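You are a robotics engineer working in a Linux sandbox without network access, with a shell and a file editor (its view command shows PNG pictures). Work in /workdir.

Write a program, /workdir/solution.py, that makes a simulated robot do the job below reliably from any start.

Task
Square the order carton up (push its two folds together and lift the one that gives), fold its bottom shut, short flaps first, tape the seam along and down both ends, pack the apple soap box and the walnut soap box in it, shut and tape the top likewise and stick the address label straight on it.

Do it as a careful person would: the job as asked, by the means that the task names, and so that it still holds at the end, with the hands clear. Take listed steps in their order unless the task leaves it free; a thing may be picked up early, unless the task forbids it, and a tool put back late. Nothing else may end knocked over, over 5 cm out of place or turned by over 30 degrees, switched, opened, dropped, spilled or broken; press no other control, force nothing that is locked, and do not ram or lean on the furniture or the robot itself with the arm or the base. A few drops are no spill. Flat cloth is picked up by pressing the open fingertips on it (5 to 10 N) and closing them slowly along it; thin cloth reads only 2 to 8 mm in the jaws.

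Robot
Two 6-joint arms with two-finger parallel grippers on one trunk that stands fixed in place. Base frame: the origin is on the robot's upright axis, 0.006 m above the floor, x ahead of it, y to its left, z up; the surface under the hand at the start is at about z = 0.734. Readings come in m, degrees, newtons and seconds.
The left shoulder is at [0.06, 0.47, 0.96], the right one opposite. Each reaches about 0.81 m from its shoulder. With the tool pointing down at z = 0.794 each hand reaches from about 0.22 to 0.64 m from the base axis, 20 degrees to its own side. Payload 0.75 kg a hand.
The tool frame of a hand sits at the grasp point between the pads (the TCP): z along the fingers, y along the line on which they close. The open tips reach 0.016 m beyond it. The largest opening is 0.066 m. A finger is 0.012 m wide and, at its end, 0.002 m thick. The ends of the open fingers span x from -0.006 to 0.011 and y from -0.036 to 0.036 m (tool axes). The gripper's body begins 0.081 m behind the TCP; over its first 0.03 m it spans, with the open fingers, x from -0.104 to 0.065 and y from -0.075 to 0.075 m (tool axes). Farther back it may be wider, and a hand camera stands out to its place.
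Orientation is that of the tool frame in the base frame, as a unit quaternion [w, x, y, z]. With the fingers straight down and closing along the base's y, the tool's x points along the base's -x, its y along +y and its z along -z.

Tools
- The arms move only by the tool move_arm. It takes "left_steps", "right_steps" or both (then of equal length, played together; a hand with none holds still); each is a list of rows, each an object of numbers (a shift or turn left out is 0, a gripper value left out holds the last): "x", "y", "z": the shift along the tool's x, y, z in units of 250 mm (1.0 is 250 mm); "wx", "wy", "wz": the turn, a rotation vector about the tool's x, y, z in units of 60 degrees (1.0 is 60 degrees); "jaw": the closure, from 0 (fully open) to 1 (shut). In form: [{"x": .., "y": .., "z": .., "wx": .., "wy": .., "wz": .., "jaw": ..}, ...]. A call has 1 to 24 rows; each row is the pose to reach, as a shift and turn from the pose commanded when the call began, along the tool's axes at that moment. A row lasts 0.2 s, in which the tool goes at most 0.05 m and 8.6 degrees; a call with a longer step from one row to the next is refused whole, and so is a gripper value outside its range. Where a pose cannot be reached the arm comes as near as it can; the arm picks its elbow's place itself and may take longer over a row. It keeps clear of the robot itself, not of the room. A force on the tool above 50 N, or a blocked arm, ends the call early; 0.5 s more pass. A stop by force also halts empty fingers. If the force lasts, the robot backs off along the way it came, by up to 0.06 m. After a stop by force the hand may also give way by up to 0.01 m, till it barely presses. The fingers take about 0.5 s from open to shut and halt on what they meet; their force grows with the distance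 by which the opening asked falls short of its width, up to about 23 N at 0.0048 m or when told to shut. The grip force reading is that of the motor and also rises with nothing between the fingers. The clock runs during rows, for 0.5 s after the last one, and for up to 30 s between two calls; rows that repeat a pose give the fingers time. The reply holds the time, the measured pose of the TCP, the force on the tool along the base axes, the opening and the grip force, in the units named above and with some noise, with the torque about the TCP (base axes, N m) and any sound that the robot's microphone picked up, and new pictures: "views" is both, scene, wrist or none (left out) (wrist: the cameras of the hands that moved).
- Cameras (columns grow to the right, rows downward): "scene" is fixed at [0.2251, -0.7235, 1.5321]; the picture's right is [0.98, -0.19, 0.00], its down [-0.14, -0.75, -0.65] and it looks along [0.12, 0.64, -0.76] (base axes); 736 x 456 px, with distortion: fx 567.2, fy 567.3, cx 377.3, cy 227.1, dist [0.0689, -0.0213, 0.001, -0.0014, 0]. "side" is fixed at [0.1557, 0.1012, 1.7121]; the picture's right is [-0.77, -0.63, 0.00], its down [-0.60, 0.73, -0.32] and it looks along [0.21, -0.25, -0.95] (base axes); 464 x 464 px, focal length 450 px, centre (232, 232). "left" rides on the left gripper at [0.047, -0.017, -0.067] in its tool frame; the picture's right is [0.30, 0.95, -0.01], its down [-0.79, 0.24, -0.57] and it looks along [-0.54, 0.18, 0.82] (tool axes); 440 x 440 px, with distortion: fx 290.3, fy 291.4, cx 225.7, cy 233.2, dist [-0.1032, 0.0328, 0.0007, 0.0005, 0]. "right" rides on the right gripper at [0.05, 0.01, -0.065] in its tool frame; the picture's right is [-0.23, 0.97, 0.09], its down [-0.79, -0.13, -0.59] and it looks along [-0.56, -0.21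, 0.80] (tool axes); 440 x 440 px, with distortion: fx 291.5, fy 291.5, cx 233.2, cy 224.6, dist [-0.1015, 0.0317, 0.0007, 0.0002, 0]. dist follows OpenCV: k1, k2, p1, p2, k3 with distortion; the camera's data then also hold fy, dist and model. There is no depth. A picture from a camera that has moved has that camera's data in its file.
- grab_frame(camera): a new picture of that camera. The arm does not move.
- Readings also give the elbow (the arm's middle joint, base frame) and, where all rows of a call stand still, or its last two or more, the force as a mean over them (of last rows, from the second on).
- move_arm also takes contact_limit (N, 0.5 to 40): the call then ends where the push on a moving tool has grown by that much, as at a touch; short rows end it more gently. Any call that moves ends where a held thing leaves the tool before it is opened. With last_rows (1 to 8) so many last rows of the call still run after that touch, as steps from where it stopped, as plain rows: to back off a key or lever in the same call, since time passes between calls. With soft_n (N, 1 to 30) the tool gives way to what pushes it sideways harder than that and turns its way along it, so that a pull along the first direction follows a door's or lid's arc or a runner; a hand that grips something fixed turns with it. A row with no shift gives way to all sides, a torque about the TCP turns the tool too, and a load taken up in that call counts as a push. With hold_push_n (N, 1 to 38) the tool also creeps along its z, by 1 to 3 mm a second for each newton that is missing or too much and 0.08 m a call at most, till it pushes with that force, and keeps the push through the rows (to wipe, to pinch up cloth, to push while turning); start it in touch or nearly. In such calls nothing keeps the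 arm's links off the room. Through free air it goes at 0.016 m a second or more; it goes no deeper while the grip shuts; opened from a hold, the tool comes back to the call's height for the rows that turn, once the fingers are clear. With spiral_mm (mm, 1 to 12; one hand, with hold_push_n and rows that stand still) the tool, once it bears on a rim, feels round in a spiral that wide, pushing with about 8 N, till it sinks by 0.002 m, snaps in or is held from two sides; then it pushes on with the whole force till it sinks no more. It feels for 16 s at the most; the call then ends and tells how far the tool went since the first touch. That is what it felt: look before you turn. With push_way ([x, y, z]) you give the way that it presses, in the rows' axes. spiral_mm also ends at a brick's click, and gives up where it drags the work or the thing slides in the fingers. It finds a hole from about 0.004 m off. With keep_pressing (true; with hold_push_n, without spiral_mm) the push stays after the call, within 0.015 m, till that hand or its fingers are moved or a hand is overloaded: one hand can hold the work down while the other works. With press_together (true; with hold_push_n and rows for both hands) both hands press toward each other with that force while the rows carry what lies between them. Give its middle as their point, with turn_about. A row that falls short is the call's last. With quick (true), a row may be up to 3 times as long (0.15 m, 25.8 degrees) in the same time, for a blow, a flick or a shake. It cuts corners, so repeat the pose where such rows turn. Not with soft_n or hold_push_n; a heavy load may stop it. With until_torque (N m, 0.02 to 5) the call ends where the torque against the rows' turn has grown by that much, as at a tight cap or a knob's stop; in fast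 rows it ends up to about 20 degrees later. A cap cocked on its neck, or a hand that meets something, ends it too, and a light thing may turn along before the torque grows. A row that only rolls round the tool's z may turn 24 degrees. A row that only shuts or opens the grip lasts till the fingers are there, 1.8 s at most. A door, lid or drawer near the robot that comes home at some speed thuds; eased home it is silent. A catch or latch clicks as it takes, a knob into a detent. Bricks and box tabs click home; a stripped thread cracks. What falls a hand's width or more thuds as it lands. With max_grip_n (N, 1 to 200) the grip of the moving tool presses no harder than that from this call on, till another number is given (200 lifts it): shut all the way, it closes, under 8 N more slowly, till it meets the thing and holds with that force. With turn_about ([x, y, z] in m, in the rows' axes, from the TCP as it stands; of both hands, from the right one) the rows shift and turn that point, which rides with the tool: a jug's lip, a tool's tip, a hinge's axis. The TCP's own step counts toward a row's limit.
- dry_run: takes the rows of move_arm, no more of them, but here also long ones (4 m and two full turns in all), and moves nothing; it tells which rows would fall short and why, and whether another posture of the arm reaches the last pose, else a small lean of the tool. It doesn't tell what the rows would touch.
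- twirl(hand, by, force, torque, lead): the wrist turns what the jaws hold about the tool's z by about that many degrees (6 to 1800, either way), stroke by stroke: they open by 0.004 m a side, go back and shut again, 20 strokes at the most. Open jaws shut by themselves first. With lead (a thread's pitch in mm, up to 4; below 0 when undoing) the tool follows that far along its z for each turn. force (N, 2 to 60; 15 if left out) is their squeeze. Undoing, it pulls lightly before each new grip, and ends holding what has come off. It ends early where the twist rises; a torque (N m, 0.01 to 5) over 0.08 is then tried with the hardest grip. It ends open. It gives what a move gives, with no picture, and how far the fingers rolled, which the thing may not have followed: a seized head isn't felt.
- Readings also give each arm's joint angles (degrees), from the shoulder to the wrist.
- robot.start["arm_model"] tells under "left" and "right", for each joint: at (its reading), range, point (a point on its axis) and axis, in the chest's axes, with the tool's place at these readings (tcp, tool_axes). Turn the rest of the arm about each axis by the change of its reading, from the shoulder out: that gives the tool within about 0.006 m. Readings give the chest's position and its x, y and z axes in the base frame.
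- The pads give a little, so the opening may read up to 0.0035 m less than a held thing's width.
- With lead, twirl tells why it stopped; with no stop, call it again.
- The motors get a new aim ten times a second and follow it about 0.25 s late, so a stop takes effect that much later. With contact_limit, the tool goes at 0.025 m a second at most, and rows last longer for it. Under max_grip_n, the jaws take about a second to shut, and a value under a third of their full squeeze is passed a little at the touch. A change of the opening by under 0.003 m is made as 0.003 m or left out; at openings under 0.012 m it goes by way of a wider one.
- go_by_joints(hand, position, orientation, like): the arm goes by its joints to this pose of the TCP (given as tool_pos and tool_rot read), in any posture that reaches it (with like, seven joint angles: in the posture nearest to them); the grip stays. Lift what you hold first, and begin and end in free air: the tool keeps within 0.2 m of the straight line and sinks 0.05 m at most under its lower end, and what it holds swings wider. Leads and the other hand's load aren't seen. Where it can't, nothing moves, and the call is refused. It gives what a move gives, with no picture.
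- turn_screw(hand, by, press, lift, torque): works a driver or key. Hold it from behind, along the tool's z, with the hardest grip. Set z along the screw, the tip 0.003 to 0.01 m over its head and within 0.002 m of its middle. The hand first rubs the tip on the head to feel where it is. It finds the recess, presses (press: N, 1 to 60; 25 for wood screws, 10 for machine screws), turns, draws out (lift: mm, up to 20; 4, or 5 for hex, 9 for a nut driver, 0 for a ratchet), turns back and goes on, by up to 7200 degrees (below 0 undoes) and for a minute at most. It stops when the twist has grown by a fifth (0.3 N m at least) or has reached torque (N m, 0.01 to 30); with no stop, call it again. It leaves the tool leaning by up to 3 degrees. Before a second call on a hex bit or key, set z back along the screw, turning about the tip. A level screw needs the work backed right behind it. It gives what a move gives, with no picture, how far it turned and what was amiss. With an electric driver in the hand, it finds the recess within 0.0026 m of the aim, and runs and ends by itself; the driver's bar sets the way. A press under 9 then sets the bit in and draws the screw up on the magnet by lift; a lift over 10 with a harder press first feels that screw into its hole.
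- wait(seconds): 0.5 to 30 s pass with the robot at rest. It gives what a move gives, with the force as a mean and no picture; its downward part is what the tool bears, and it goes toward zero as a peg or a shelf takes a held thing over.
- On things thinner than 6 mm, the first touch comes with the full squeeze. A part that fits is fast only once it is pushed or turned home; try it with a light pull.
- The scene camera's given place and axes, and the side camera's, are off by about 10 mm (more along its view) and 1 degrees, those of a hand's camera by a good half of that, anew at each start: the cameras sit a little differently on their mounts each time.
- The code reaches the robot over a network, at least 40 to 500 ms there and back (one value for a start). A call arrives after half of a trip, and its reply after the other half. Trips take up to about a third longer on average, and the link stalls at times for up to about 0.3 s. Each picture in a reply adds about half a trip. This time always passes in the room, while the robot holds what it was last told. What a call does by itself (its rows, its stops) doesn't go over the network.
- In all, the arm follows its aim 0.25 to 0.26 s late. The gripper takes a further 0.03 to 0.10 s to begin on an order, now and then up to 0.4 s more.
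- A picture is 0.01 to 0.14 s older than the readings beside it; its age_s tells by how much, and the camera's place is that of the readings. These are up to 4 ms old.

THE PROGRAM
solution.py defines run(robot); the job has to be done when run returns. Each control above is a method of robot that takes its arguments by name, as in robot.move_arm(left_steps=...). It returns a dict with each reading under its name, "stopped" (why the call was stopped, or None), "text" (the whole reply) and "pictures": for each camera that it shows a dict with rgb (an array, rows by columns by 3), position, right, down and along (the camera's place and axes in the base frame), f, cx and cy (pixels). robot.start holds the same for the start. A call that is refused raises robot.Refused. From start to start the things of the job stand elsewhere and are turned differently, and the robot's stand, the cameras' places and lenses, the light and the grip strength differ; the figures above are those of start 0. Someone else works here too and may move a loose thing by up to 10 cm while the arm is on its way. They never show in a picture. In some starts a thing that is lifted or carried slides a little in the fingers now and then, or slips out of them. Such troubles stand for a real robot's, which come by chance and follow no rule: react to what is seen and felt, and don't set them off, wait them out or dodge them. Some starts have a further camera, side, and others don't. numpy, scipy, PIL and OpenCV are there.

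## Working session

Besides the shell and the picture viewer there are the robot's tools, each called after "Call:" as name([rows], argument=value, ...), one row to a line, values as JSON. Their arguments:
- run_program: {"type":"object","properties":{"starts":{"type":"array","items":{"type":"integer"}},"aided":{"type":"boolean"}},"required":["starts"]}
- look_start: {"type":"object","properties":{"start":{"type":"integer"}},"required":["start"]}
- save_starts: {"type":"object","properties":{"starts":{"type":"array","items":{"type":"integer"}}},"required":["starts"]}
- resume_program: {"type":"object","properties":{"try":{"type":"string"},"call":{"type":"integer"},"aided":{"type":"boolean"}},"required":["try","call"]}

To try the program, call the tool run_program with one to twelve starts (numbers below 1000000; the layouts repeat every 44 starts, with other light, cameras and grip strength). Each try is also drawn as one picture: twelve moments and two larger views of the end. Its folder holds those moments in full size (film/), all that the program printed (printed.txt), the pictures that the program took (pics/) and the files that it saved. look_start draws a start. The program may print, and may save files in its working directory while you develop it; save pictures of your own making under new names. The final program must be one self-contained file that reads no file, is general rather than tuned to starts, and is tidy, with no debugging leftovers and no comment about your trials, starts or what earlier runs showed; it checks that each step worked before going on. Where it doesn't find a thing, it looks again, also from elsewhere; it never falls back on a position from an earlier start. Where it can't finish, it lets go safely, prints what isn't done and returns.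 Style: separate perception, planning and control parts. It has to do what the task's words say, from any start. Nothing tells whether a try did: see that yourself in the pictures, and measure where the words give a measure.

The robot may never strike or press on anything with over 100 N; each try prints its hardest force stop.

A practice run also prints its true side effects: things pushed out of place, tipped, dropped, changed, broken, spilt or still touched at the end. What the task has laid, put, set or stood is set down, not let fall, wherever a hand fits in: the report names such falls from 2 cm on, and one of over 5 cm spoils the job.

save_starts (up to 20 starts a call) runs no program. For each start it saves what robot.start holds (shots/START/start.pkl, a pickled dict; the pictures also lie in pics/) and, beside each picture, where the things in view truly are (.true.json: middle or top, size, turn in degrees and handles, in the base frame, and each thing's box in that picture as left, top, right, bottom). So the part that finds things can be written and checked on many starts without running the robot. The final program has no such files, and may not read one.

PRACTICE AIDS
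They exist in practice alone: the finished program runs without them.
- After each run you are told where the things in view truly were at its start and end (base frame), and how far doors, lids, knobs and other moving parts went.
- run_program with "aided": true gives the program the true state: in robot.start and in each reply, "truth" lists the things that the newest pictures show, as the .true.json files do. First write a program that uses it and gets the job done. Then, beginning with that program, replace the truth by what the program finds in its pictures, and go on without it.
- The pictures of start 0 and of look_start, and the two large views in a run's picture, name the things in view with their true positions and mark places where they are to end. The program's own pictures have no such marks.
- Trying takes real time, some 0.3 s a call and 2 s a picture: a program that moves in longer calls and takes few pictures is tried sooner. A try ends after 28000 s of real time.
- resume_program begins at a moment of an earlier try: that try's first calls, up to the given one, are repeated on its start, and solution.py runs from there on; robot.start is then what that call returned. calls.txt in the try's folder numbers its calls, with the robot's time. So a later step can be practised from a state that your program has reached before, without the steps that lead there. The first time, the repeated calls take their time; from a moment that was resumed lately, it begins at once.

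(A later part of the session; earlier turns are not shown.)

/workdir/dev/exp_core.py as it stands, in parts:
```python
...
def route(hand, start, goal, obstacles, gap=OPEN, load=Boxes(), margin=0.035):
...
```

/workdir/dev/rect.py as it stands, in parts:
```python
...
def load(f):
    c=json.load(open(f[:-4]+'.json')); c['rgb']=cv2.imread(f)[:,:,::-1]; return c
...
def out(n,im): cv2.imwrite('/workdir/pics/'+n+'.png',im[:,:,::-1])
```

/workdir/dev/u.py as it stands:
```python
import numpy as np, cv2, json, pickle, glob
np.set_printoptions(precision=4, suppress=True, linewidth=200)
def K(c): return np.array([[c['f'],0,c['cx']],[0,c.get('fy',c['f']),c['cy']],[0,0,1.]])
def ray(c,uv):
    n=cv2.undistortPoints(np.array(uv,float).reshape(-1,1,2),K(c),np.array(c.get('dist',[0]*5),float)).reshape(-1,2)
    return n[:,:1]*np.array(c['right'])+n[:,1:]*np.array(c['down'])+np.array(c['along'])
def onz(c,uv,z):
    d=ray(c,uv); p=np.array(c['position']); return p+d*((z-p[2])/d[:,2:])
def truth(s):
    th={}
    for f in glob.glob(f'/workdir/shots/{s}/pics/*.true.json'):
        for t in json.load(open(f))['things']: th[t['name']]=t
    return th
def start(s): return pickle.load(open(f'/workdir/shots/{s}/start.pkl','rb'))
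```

Call:
run_program(starts=[3,5,7], aided=true)

```text
start 3: the program ran to its end; ended at 197 s after 103 calls; force stops 0; side effects: none; picture: runs/041_start3/film.png
truly, at the start (base frame, m): order carton middle [0.403, -0.085, 0.739], turned -82.0 degrees; apple soap box middle [0.366, 0.352, 0.752], turned -157.0 degrees; order carton inside top [0.359, -0.091, 0.816], turned -82.0 degrees; walnut soap box middle [0.364, 0.217, 0.752], turned 119.0 degrees; address label middle [0.533, 0.14, 0.813], turned -75.0 degrees; order carton left bottom flap middle [0.314, -0.062, 0.746], turned to 0.0 degrees (shut 90.0, open 0.0); order carton left wall middle [0.398, -0.05, 0.746], turned to 2.0 degrees (shut 90.0, open 0.0); order carton front bottom flap middle [0.316, -0.098, 0.739], turned to 0.0 degrees (shut 90.0, open 0.0); order carton left top flap middle [0.482, -0.038, 0.746], turned to 0.0 degrees (shut 90.0, open 0.0); order carton front top flap middle [0.491, -0.072, 0.739], turned to 0.0 degrees (shut 90.0, open 0.0); order carton back bottom flap middle [0.337, -0.246, 0.748], turned to 0.0 degrees (shut 90.0, open 0.0); order carton back wall middle [0.425, -0.233, 0.748], turned to 178.0 degrees (shut 90.0, open 0.0); label feeder middle [0.558, 0.146, 0.775], turned -75.0 degrees; order carton right bottom flap middle [0.346, -0.28, 0.742], turned to -0.0 degrees (shut 90.0, open 0.0); order carton right wall middle [0.43, -0.268, 0.742], turned to 2.0 degrees (shut 90.0, open 0.0); order carton back top flap middle [0.513, -0.22, 0.748], turned to 0.0 degrees (shut 90.0, open 0.0)
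truly, at the end (base frame, m): apple soap box middle [0.366, 0.352, 0.752], turned -157.0 degrees; order carton inside top [0.359, -0.091, 0.816], turned -82.0 degrees; walnut soap box middle [0.364, 0.217, 0.752], turned 119.0 degrees; address label middle [0.533, 0.14, 0.813], turned -75.0 degrees; order carton left wall middle [0.398, -0.05, 0.746], turned to 2.0 degrees (shut 90.0, open 0.0); order carton back wall middle [0.425, -0.233, 0.748], turned to 178.0 degrees (shut 90.0, open 0.0); order carton front top flap middle [0.491, -0.072, 0.739], turned to 0.0 degrees (shut 90.0, open 0.0); order carton left top flap middle [0.482, -0.038, 0.746], turned to 0.0 degrees (shut 90.0, open 0.0); order carton back top flap middle [0.513, -0.22, 0.748], turned to 0.0 degrees (shut 90.0, open 0.0); order carton front bottom flap middle [0.316, -0.098, 0.739], turned to 0.0 degrees (shut 90.0, open 0.0); order carton left bottom flap middle [0.314, -0.062, 0.746], turned to 0.0 degrees (shut 90.0, open 0.0); order carton back bottom flap middle [0.337, -0.246, 0.748], turned to 0.0 degrees (shut 90.0, open 0.0); order carton right wall middle [0.43, -0.268, 0.742], turned to 2.0 degrees (shut 90.0, open 0.0); order carton right top flap middle [0.514, -0.255, 0.742], turned to -0.0 degrees (shut 90.0, open 0.0); order carton right bottom flap middle [0.346, -0.28, 0.742], turned to -0.0 degrees (shut 90.0, open 0.0); label feeder middle [0.558, 0.146, 0.775], turned -75.0 degrees
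truly, parts that move: order carton left bottom flap turns from 90 (shut) to 0 (open) degrees: 0 at the start, 0 to 0 on the way, 0 at the end; order carton left wall turns from 90 (shut) to 0 (open) degrees: 2 at the start, 2 to 2 on the way, 2 at the end; order carton front bottom flap turns from 90 (shut) to 0 (open) degrees: 0 at the start, 0 to 0 on the way, 0 at the end; order carton left top flap turns from 90 (shut) to 0 (open) degrees: 0 at the start, 0 to 0 on the way, 0 at the end; order carton front top flap turns from 90 (shut) to 0 (open) degrees: 0 at the start, 0 to 0 on the way, 0 at the end; order carton back bottom flap turns from 90 (shut) to 0 (open) degrees: 0 at the start, 0 to 0 on the way, 0 at the end; order carton back wall turns from 90 (shut) to 0 (open) degrees: 178 at the start, 178 to 178 on the way, 178 at the end; order carton right bottom flap turns from 90 (shut) to 0 (open) degrees: -0 at the start, -0 to -0 on the way, -0 at the end
sync left 0.8 [-0.0003  0.0001  0.002  -0.002   0.004   0.    ]
sync right 1.6 [-0.     -0.      0.0041  0.006   0.004  -0.    ]
l [44. 22. 74. 42. 78. 27.] [-0.2  0.8  0.1 -0.3  0.2 -0.2]
l [48. 25. 78. 45. 52. 74.] [-0.2  0.5 -0.1 -0.3  0.4 -0.1]
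l [34. 43. 64. 71. 58. 86.] [-0.1  0.4  0.9 -0.8 -0.  -0.2]
l [43. 53. 45. 50. 70. 74.] [-0.   0.3  1.3  0.2 -0.4  0. ]
l [ 58.  29.  71.  26.  45. 109.] [-0.2  2.5 -0.7  0.   0.8 -0.1]
l [ 61.  26.  80.  10.  26. 138.] [-0.2  2.1 -0.1  0.7  0.4 -0.9]
l [ 78.   9.  91. -16.  41. 145.] [-0.2  1.3  0.5  0.5 -0.3 -0.2]
l [ 77.  45.  46. -15.  62. 142.] [ 0.2  0.1  1.9  0.  -1.   0.1]
l [ 80.  39.  56. -20.  75.  35.] [-0.2  2.4 -0.   0.2 -0.2  0.2]
l [ 81.  38.  53. -37.  82. -51.] [-0.2  2.2  0.6  0.4 -0.1  0.2]
l [  81.   54.   41.  -54.   71. -113.] [0.2 0.2 1.3 0.4 0.3 0.3]
l [ 37.  33.  59.  21.  87. -44.] [ 0.1  2.5 -0.5 -0.7  0.  -0.1]
l [ 67.  15. 109. -79.  26. -42.] [-0.1  1.8 -0.4  0.8  0.3 -0.8]
l [ 92.   5. 124. -76.  56.  -6.] [-0.2  1.5 -0.2  0.1 -0.4 -0.6]
l [  45.   20.   94. -107.  -35. -125.] [ 0.2  0.5  0.6 -0.2  0.3  0.6]
l [ 39.  23.  97.  85.  32. 106.] [ 0.2  0.5  0.1  0.1 -0.2 -0.9]
r [  1. -11. 122.  47.  81.  -2.] [-0.1  0.2 -0.2 -0.7 -0.5 -0. ]
r [  3.  -0. 119.  43.  81.  -4.] [-0.2  0.1  0.5 -0.2  0.1  0.4]
r [ 39.   1. 100.   9.  76.  -4.] [-0.1  0.3  0.7 -0.   0.5  0.1]
r [ 22.  26.  65.  24. 107.  10.] [ 0.   0.2  1.  -0.6 -0.5 -0.5]
r [ 51.  31.  69. -15.  98. -29.] [-0.1  0.5 -0.1  0.3  0.2 -0.1]
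r [ 63.  26.  67. -23. 113. -32.] [0.  1.8 0.5 0.4 0.1 0.1]
r [ 70.  46.  55. -44. 110. -19.] [-0.   0.4  0.8  0.6  0.1 -0.3]
r [ 90. -10. 126. -52.  82. -53.] [-0.3  1.2 -0.4  0.3  0.3 -0. ]
r [ 92.  -5. 140. -51.  74.  22.] [-0.3  0.1 -0.   0.  -0.1 -0.5]
r [ 53.  34.  62.  -3.  86. 119.] [ 0.   0.5  0.6 -0.1  0.  -0.7]
r [ 21.  24.  65.  24.  79. 135.] [ 0.2  2.4 -0.9 -0.7  0.6  0.3]
r [ 60.  54.  32. -19. 101. 158.] [ 0.   0.9  0.2  0.2  0.1 -0.3]
r [  8.  13.  98.  22.  84. -66.] [ 0.1  1.6  0.  -0.3  0.2  0.1]
r [  24.   19.   88.   17.   55. -150.] [-0.1  0.8  0.5 -0.   0.5  0.1]
r [  54.   -8.  104.  -30.   58. -121.] [-0.2  1.2  0.1  0.6 -0.3 -0.5]
r [  69.   17.   94.  -40.   67. -132.] [-0.1  0.6  0.7  0.4 -0.5  0.1]

start 5: the program ran to its end; ended at 219 s after 99 calls; force stops 0; side effects: none; picture: runs/041_start5/film.png
truly, at the start (base frame, m): order carton middle [0.353, -0.108, 0.736], turned -81.0 degrees; apple soap box middle [0.256, 0.023, 0.749], turned -175.0 degrees; order carton inside top [0.309, -0.114, 0.812], turned -81.0 degrees; walnut soap box middle [0.271, 0.278, 0.749], turned -24.0 degrees; address label middle [0.446, 0.16, 0.809], turned -87.0 degrees; label feeder middle [0.472, 0.161, 0.771], turned -87.0 degrees; order carton left wall middle [0.348, -0.073, 0.742], turned to 2.0 degrees (shut 90.0, open 0.0); order carton left bottom flap middle [0.264, -0.086, 0.742], turned to 0.0 degrees (shut 90.0, open 0.0); order carton front bottom flap middle [0.266, -0.121, 0.736], turned to 0.0 degrees (shut 90.0, open 0.0); order carton left top flap middle [0.432, -0.06, 0.742], turned to 0.0 degrees (shut 90.0, open 0.0); order carton front top flap middle [0.441, -0.094, 0.736], turned to 0.0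 degrees (shut 90.0, open 0.0); order carton back wall middle [0.376, -0.256, 0.745], turned to 178.0 degrees (shut 90.0, open 0.0); order carton back bottom flap middle [0.288, -0.269, 0.745], turned to 0.0 degrees (shut 90.0, open 0.0); order carton back top flap middle [0.464, -0.242, 0.745], turned to 0.0 degrees (shut 90.0, open 0.0); carton leaflet middle [0.709, -0.186, 0.866], turned -87.0 degrees; red tape gun middle [0.387, -0.478, 0.763], turned 54.0 degrees
truly, at the end (base frame, m): order carton middle [0.353, -0.108, 0.736], turned -81.0 degrees; apple soap box middle [0.256, 0.023, 0.749], turned -175.0 degrees; order carton inside top [0.309, -0.114, 0.812], turned -81.0 degrees; walnut soap box middle [0.271, 0.278, 0.749], turned -24.0 degrees; address label middle [0.446, 0.16, 0.809], turned -87.0 degrees; order carton left top flap middle [0.432, -0.06, 0.742], turned to 0.0 degrees (shut 90.0, open 0.0); order carton front top flap middle [0.441, -0.094, 0.736], turned to 0.0 degrees (shut 90.0, open 0.0); order carton left wall middle [0.348, -0.073, 0.742], turned to 2.0 degrees (shut 90.0, open 0.0); order carton back top flap middle [0.464, -0.242, 0.745], turned to 0.0 degrees (shut 90.0, open 0.0); order carton back wall middle [0.376, -0.256, 0.745], turned to 178.0 degrees (shut 90.0, open 0.0); order carton left bottom flap middle [0.264, -0.086, 0.742], turned to 0.0 degrees (shut 90.0, open 0.0); order carton front bottom flap middle [0.266, -0.121, 0.736], turned to 0.0 degrees (shut 90.0, open 0.0); label feeder middle [0.472, 0.161, 0.771], turned -87.0 degrees; order carton back bottom flap middle [0.288, -0.269, 0.745], turned to 0.0 degrees (shut 90.0, open 0.0); carton leaflet middle [0.709, -0.186, 0.866], turned -87.0 degrees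; red tape gun middle [0.387, -0.478, 0.763], turned 54.0 degrees
truly, parts that move: order carton left wall turns from 90 (shut) to 0 (open) degrees: 2 at the start, 2 to 2 on the way, 2 at the end; order carton left bottom flap turns from 90 (shut) to 0 (open) degrees: 0 at the start, 0 to 0 on the way, 0 at the end; order carton front bottom flap turns from 90 (shut) to 0 (open) degrees: 0 at the start, 0 to 0 on the way, 0 at the end; order carton left top flap turns from 90 (shut) to 0 (open) degrees: 0 at the start, 0 to 0 on the way, 0 at the end; order carton front top flap turns from 90 (shut) to 0 (open) degrees: 0 at the start, 0 to 0 on the way, 0 at the end; order carton back wall turns from 90 (shut) to 0 (open) degrees: 178 at the start, 178 to 178 on the way, 178 at the end; order carton back bottom flap turns from 90 (shut) to 0 (open) degrees: 0 at the start, 0 to 0 on the way, 0 at the end; order carton back top flap turns from 90 (shut) to 0 (open) degrees: 0 at the start, 0 to 0 on the way, 0 at the end
sync left 0.9 [ 0.0002 -0.0001  0.0023 -0.004   0.004  -0.    ]
sync right 2.0 [ 0.0001 -0.0001  0.0022  0.006   0.004   0.    ]
l [49. 18. 84. 48. 70. 31.] [-0.2  0.3  0.4 -0.6  0.5 -0. ]
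l [55. 21. 88. 51. 39. 77.] [-0.2  0.2  0.3 -0.1  0.1 -0.3]
l [41. 36. 80. 82. 46. 81.] [-0.1  0.2  1.3  0.1 -0.3 -0.7]
l [ 49.  19. 104.  98.  19. 104.] [-0.   1.9 -0.2 -0.8 -0.   0.6]
l [ 68.  28.  94.  65. -15. 125.] [ 0.1  0.7  0.3  0.8  0.2 -0.6]
l [ 65.  26.  78.  22.  33. 122.] [ 0.2  2.4  0.4  0.1 -0.1 -0. ]
l [ 83.  46.  48. -22.  58. 157.] [-0.1  0.6  0.8  0.4 -0.3 -0.2]
l [37. 51. 40. 61. 78. 98.] [ 0.1  0.8  0.1 -0.9 -0.1  0.5]
l [38. 51. 44. 57. 99. 61.] [-0.2  1.4 -0.5  0.   0.1  0.3]
l [ 83.  41.  53. -16.  76.  42.] [-0.1  2.2  0.3  0.7  0.2 -0.1]
l [ 41.  32.  63.  23.  87. -36.] [ 0.1  2.7 -0.7 -0.4  0.1  0.4]
l [ 76.  18. 103. -70.  39. -40.] [-0.1  1.9 -0.2  0.7  0.4 -0.3]
l [ 99.  11. 113. -67.  65.  -5.] [-0.1  1.5  0.1  0.1 -0.5 -0.3]
l [  91.   19.   99.  -73.   25. -153.] [ 0.   0.4  1.2 -0.7 -0.2  1.4]
l [  76.   40.   63.  -31.   45. -144.] [-0.   0.4  0.6  0.3 -0.  -0.5]
l [  54.   17.  102.  -86.  -25. -136.] [ 0.1  2.3 -0.5  0.1  0.4  0.2]
r [  1. -11. 129.  39.  79. -14.] [ 0.2  0.1 -0.4 -0.6 -0.3  0.7]
r [ -1. -23. 130.  43.  81. -11.] [ 0.9  1.5 -0.4 -0.3 -0.7  0.1]
r [ 45. -10. 114.   5.  70.  -8.] [-0.5 -0.2  1.1  0.4  0.4 -0.2]
r [ 55.  19.  90. -15.  87. -34.] [-0.   0.   1.1  0.3 -0.3  0.3]
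r [ 69.  14.  85. -21. 105. -34.] [-0.1  1.6  0.9  0.4 -0.4 -0.1]
r [ 76.  34.  76. -41. 102. -19.] [-0.3  0.7  0.1  0.4  0.1 -0.7]
r [ 47.  35.  62. -13.  98. -68.] [ 0.   0.4  0.7 -0.4 -0.  -0. ]
r [  79.   51.   38.  -41.  115. -126.] [-0.2  0.8  0.3  0.3 -0.1  0.1]
r [  73.    9.  102.  -35.   68. -141.] [ 0.3  1.9 -0.3  0.   0.3  0.2]
r [  55.  -19.  113.  -24.   59. -133.] [-0.   0.8  0.3 -0.  -0.1 -0.2]
r [  5.   1. 115.  23.  78. -81.] [ 0.4  0.4 -0.4 -0.6 -0.2  0.2]
r [23. 13. 84. 20. 98. -1.] [-0.1  0.4  0.5 -0.1 -0.1 -0.3]
r [ 57.  28.  72.  -5.  87. 112.] [-0.1  0.2  0.9  0.3 -0.  -0.4]
r [ 19.  17.  76.  24.  80. 122.] [ 0.1  1.9  0.  -0.5  0.2 -0.2]
r [ 62.  44.  51. -16.  98. 153.] [ 0.2  0.   1.8  0.4 -0.8  0.3]
r [102. -17. 133. -46.  86. -57.] [-0.1  0.9 -0.1  0.4  0.2  0.3]

start 7: the program ran to its end; ended at 181 s after 100 calls; force stops 0; side effects: none; picture: runs/041_start7/film.png
truly, at the start (base frame, m): order carton middle [0.35, -0.126, 0.75], turned -96.0 degrees; apple soap box middle [0.344, 0.073, 0.763], turned 140.0 degrees; order carton inside top [0.306, -0.121, 0.826], turned -96.0 degrees; walnut soap box middle [0.335, 0.181, 0.763], turned 104.0 degrees; address label middle [0.511, 0.066, 0.823], turned -55.0 degrees; order carton left wall middle [0.354, -0.091, 0.756], turned to 2.0 degrees (shut 90.0, open 0.0); order carton left bottom flap middle [0.269, -0.082, 0.756], turned to 0.0 degrees (shut 90.0, open 0.0); order carton front bottom flap middle [0.262, -0.116, 0.75], turned to 0.0 degrees (shut 90.0, open 0.0); order carton left top flap middle [0.438, -0.1, 0.756], turned to 0.0 degrees (shut 90.0, open 0.0); order carton front top flap middle [0.438, -0.135, 0.75], turned to 0.0 degrees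 (shut 90.0, open 0.0); order carton back wall middle [0.334, -0.275, 0.759], turned to 178.0 degrees (shut 90.0, open 0.0); label feeder middle [0.532, 0.081, 0.785], turned -55.0 degrees; order carton back bottom flap middle [0.246, -0.265, 0.759], turned to 0.0 degrees (shut 90.0, open 0.0); order carton back top flap middle [0.422, -0.284, 0.759], turned to 0.0 degrees (shut 90.0, open 0.0); order carton right wall middle [0.33, -0.31, 0.752], turned to 2.0 degrees (shut 90.0, open 0.0); order carton right bottom flap middle [0.246, -0.3, 0.752], turned to -0.0 degrees (shut 90.0, open 0.0)
truly, at the end (base frame, m): apple soap box middle [0.344, 0.073, 0.763], turned 140.0 degrees; order carton inside top [0.306, -0.121, 0.826], turned -96.0 degrees; walnut soap box middle [0.335, 0.181, 0.763], turned 104.0 degrees; address label middle [0.511, 0.066, 0.823], turned -55.0 degrees; order carton left top flap middle [0.438, -0.1, 0.756], turned to 0.0 degrees (shut 90.0, open 0.0); order carton front top flap middle [0.438, -0.135, 0.75], turned to 0.0 degrees (shut 90.0, open 0.0); order carton left wall middle [0.354, -0.091, 0.756], turned to 2.0 degrees (shut 90.0, open 0.0); order carton back top flap middle [0.422, -0.284, 0.759], turned to 0.0 degrees (shut 90.0, open 0.0); label feeder middle [0.532, 0.081, 0.785], turned -55.0 degrees; order carton left bottom flap middle [0.269, -0.082, 0.756], turned to 0.0 degrees (shut 90.0, open 0.0); order carton back wall middle [0.334, -0.275, 0.759], turned to 178.0 degrees (shut 90.0, open 0.0); order carton front bottom flap middle [0.262, -0.116, 0.75], turned to 0.0 degrees (shut 90.0, open 0.0); order carton right top flap middle [0.415, -0.319, 0.752], turned to -0.0 degrees (shut 90.0, open 0.0); order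 carton right wall middle [0.33, -0.31, 0.752], turned to 2.0 degrees (shut 90.0, open 0.0); order carton back bottom flap middle [0.246, -0.265, 0.759], turned to 0.0 degrees (shut 90.0, open 0.0); order carton right bottom flap middle [0.246, -0.3, 0.752], turned to -0.0 degrees (shut 90.0, open 0.0)
truly, parts that move: order carton left wall turns from 90 (shut) to 0 (open) degrees: 2 at the start, 2 to 2 on the way, 2 at the end; order carton left bottom flap turns from 90 (shut) to 0 (open) degrees: 0 at the start, 0 to 0 on the way, 0 at the end; order carton front bottom flap turns from 90 (shut) to 0 (open) degrees: 0 at the start, 0 to 0 on the way, 0 at the end; order carton left top flap turns from 90 (shut) to 0 (open) degrees: 0 at the start, 0 to 0 on the way, 0 at the end; order carton front top flap turns from 90 (shut) to 0 (open) degrees: 0 at the start, 0 to 0 on the way, 0 at the end; order carton back wall turns from 90 (shut) to 0 (open) degrees: 178 at the start, 178 to 178 on the way, 178 at the end; order carton back bottom flap turns from 90 (shut) to 0 (open) degrees: 0 at the start, 0 to 0 on the way, 0 at the end; order carton back top flap turns from 90 (shut) to 0 (open) degrees: 0 at the start, 0 to 0 on the way, 0 at the end
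sync left 0.8 [-0.0002 -0.0004  0.0022 -0.006   0.002  -0.    ]
sync right 1.6 [-0.0003  0.0001  0.0022  0.006   0.002   0.    ]
l [53. 15. 85. 41. 63. 38.] [ 0.1  0.2  1.1 -0.4 -0.  -0.1]
l [52. 42. 64. 46. 53. 84.] [ 0.   0.6  0.8 -0.3  0.4 -0.4]
l [45. 32. 79. 67. 44. 96.] [ 0.   2.2  0.  -0.3  0.2 -0.4]
l [60. 19. 85. 31. 40. 97.] [-0.   2.   0.2  0.5  0.1 -0.5]
l [ 70.  27.  71.   6.  44. 139.] [-0.3  0.7  0.6  0.4 -0.1 -0.4]
l [ 52.  17. 100.  63.  22. 139.] [ 0.3  2.2 -0.6 -1.2  0.3  0.8]
l [ 40.  48.  39.  52.  80. 104.] [ 0.   1.  -0.  -0.2  0.1  0.5]
l [ 37.  59.  33.  57.  84. 100.] [-0.   0.5  1.  -0.5 -0.4 -0.2]
l [60. 56. 37. 42. 66. 83.] [ 0.3  1.8  1.  -0.   0.1 -0. ]
l [41. 46. 48. 50. 94. 62.] [-0.   2.9 -0.9 -0.5  0.1  0.5]
l [ 86.  41.  49. -23.  75.  46.] [-0.   2.1  0.8  0.7  0.   0.1]
l [ 80.  18.  97. -40.  44. -28.] [-0.   1.9 -0.1  0.7  0.5 -0.2]
l [ 79.  17.  98. -54.  37. -54.] [-0.1  1.9 -0.1  0.6  0.1 -0.3]
l [101.  10. 108. -62.  61. -11.] [-0.2  1.7 -0.4  0.8 -0.5 -0.7]
l [ 43.  28.  67.  27.  79. -35.] [ 0.2  0.4  1.  -0.5 -0.3  0.5]
l [  79.   45.   49.  -23.   61. -151.] [-0.2  0.8  0.2  0.7  0.6 -0.3]
r [ -1. -13. 129.  38.  89. -14.] [-0.  -0.1 -0.2 -0.6 -0.2  0.2]
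r [ -4. -24. 130.  42.  92. -11.] [-0.1  0.7  0.5 -0.6 -0.2 -0.5]
r [ 34. -11. 132.  19.  50. -14.] [-0.3  0.3 -0.   0.1  0.3 -0.3]
r [ 47. -13. 114.   6.  80.  -6.] [ 0.   1.2  0.8  0.1 -0.3  0.1]
r [ 58.  15.  95. -17.  93. -30.] [-0.3  0.5  0.6  0.3 -0.3  0.2]
r [ 73.  11.  90. -22. 111. -31.] [-0.4  1.4  1.1  0.2 -0.8 -0.3]
r [ 78.  32.  82. -40. 109. -15.] [-0.   0.5  0.8  0.7  0.  -0.1]
r [ 50.  29.  73. -19.  99. -65.] [ 0.1  1.8  0.9 -0.2  0.1  0.3]
r [  81.   39.   59.  -45.  107. -119.] [ 0.   0.7  0.3  0.5 -0.   0.2]
r [  58.  -26.  120.  -33.   57. -126.] [ 0.   0.7 -0.1 -0.   0.5 -0.2]
r [ 10. -28. 147.  16.  47. -95.] [ 0.4  0.5 -0.  -0.5  0.2  0.1]
r [ 23.  11.  86.  22. 105.  -1.] [-0.1  0.4  1.  -0.5 -0.6 -0.4]
r [ 50.  34.  43.  14. 115.  75.] [ 0.   0.   1.6  0.3 -0.6 -0.2]
r [ 55.  21.  81.   2.  80. 110.] [-0.2  2.1 -0.2  0.3  0.3 -0.2]
r [ 62.  34.  68. -14.  85. 154.] [-0.2  0.2  1.   0.4 -0.3 -0.3]
r [114.  -7. 145. -38.  87.  26.] [-0.3  0.7 -0.4  0.4 -0.2 -0.3]
```

```bash
cd /workdir
python3 - <<'E'
import sys; sys.path.insert(0,'/workdir/dev')
from rect import *
L=pickle.load(open('runs/041_start3/log.pkl','rb')); print([e['cam'][0] for e in L])
ims=[cv2.resize(e['pic']['rgb'],(240,240),interpolation=cv2.INTER_AREA) for e in L[4:36:2]]
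a=np.vstack([np.hstack(ims[i:i+8]) for i in(0,8)]); b=np.hstack([cv2.resize((255*(L[i]['pic']['rgb']/255)**.7).astype(np.uint8),(640,640),interpolation=cv2.INTER_CUBIC) for i in(36,38,40)])
out('m',np.vstack([a,b]))
print([t for t in truth(5).values() if 'leaf' in t['name']])
E
```

```text
['s', 'r', 'l', 's', 'l', 'l', 'l', 'l', 'l', 'l', 'l', 'l', 'l', 'l', 'l', 'l', 'l', 'l', 'l', 'l', 'r', 'r', 'r', 'r', 'r', 'r', 'r', 'r', 'r', 'r', 'r', 'r', 'r', 'r', 'r', 'r', 'l', 's', 'l', 's', 'l', 's', 'l', 'r', 'l', 'r']
[{'name': 'carton leaflet', 'centre': [0.709, -0.186, 0.866], 'size': [0.42, 0.193, 0.265], 'yaw': -87.0, 'tilt': 0, 'foot_top_z': [0.734, 0.999], 'box': [-21, 170, 16, 326]}]
```

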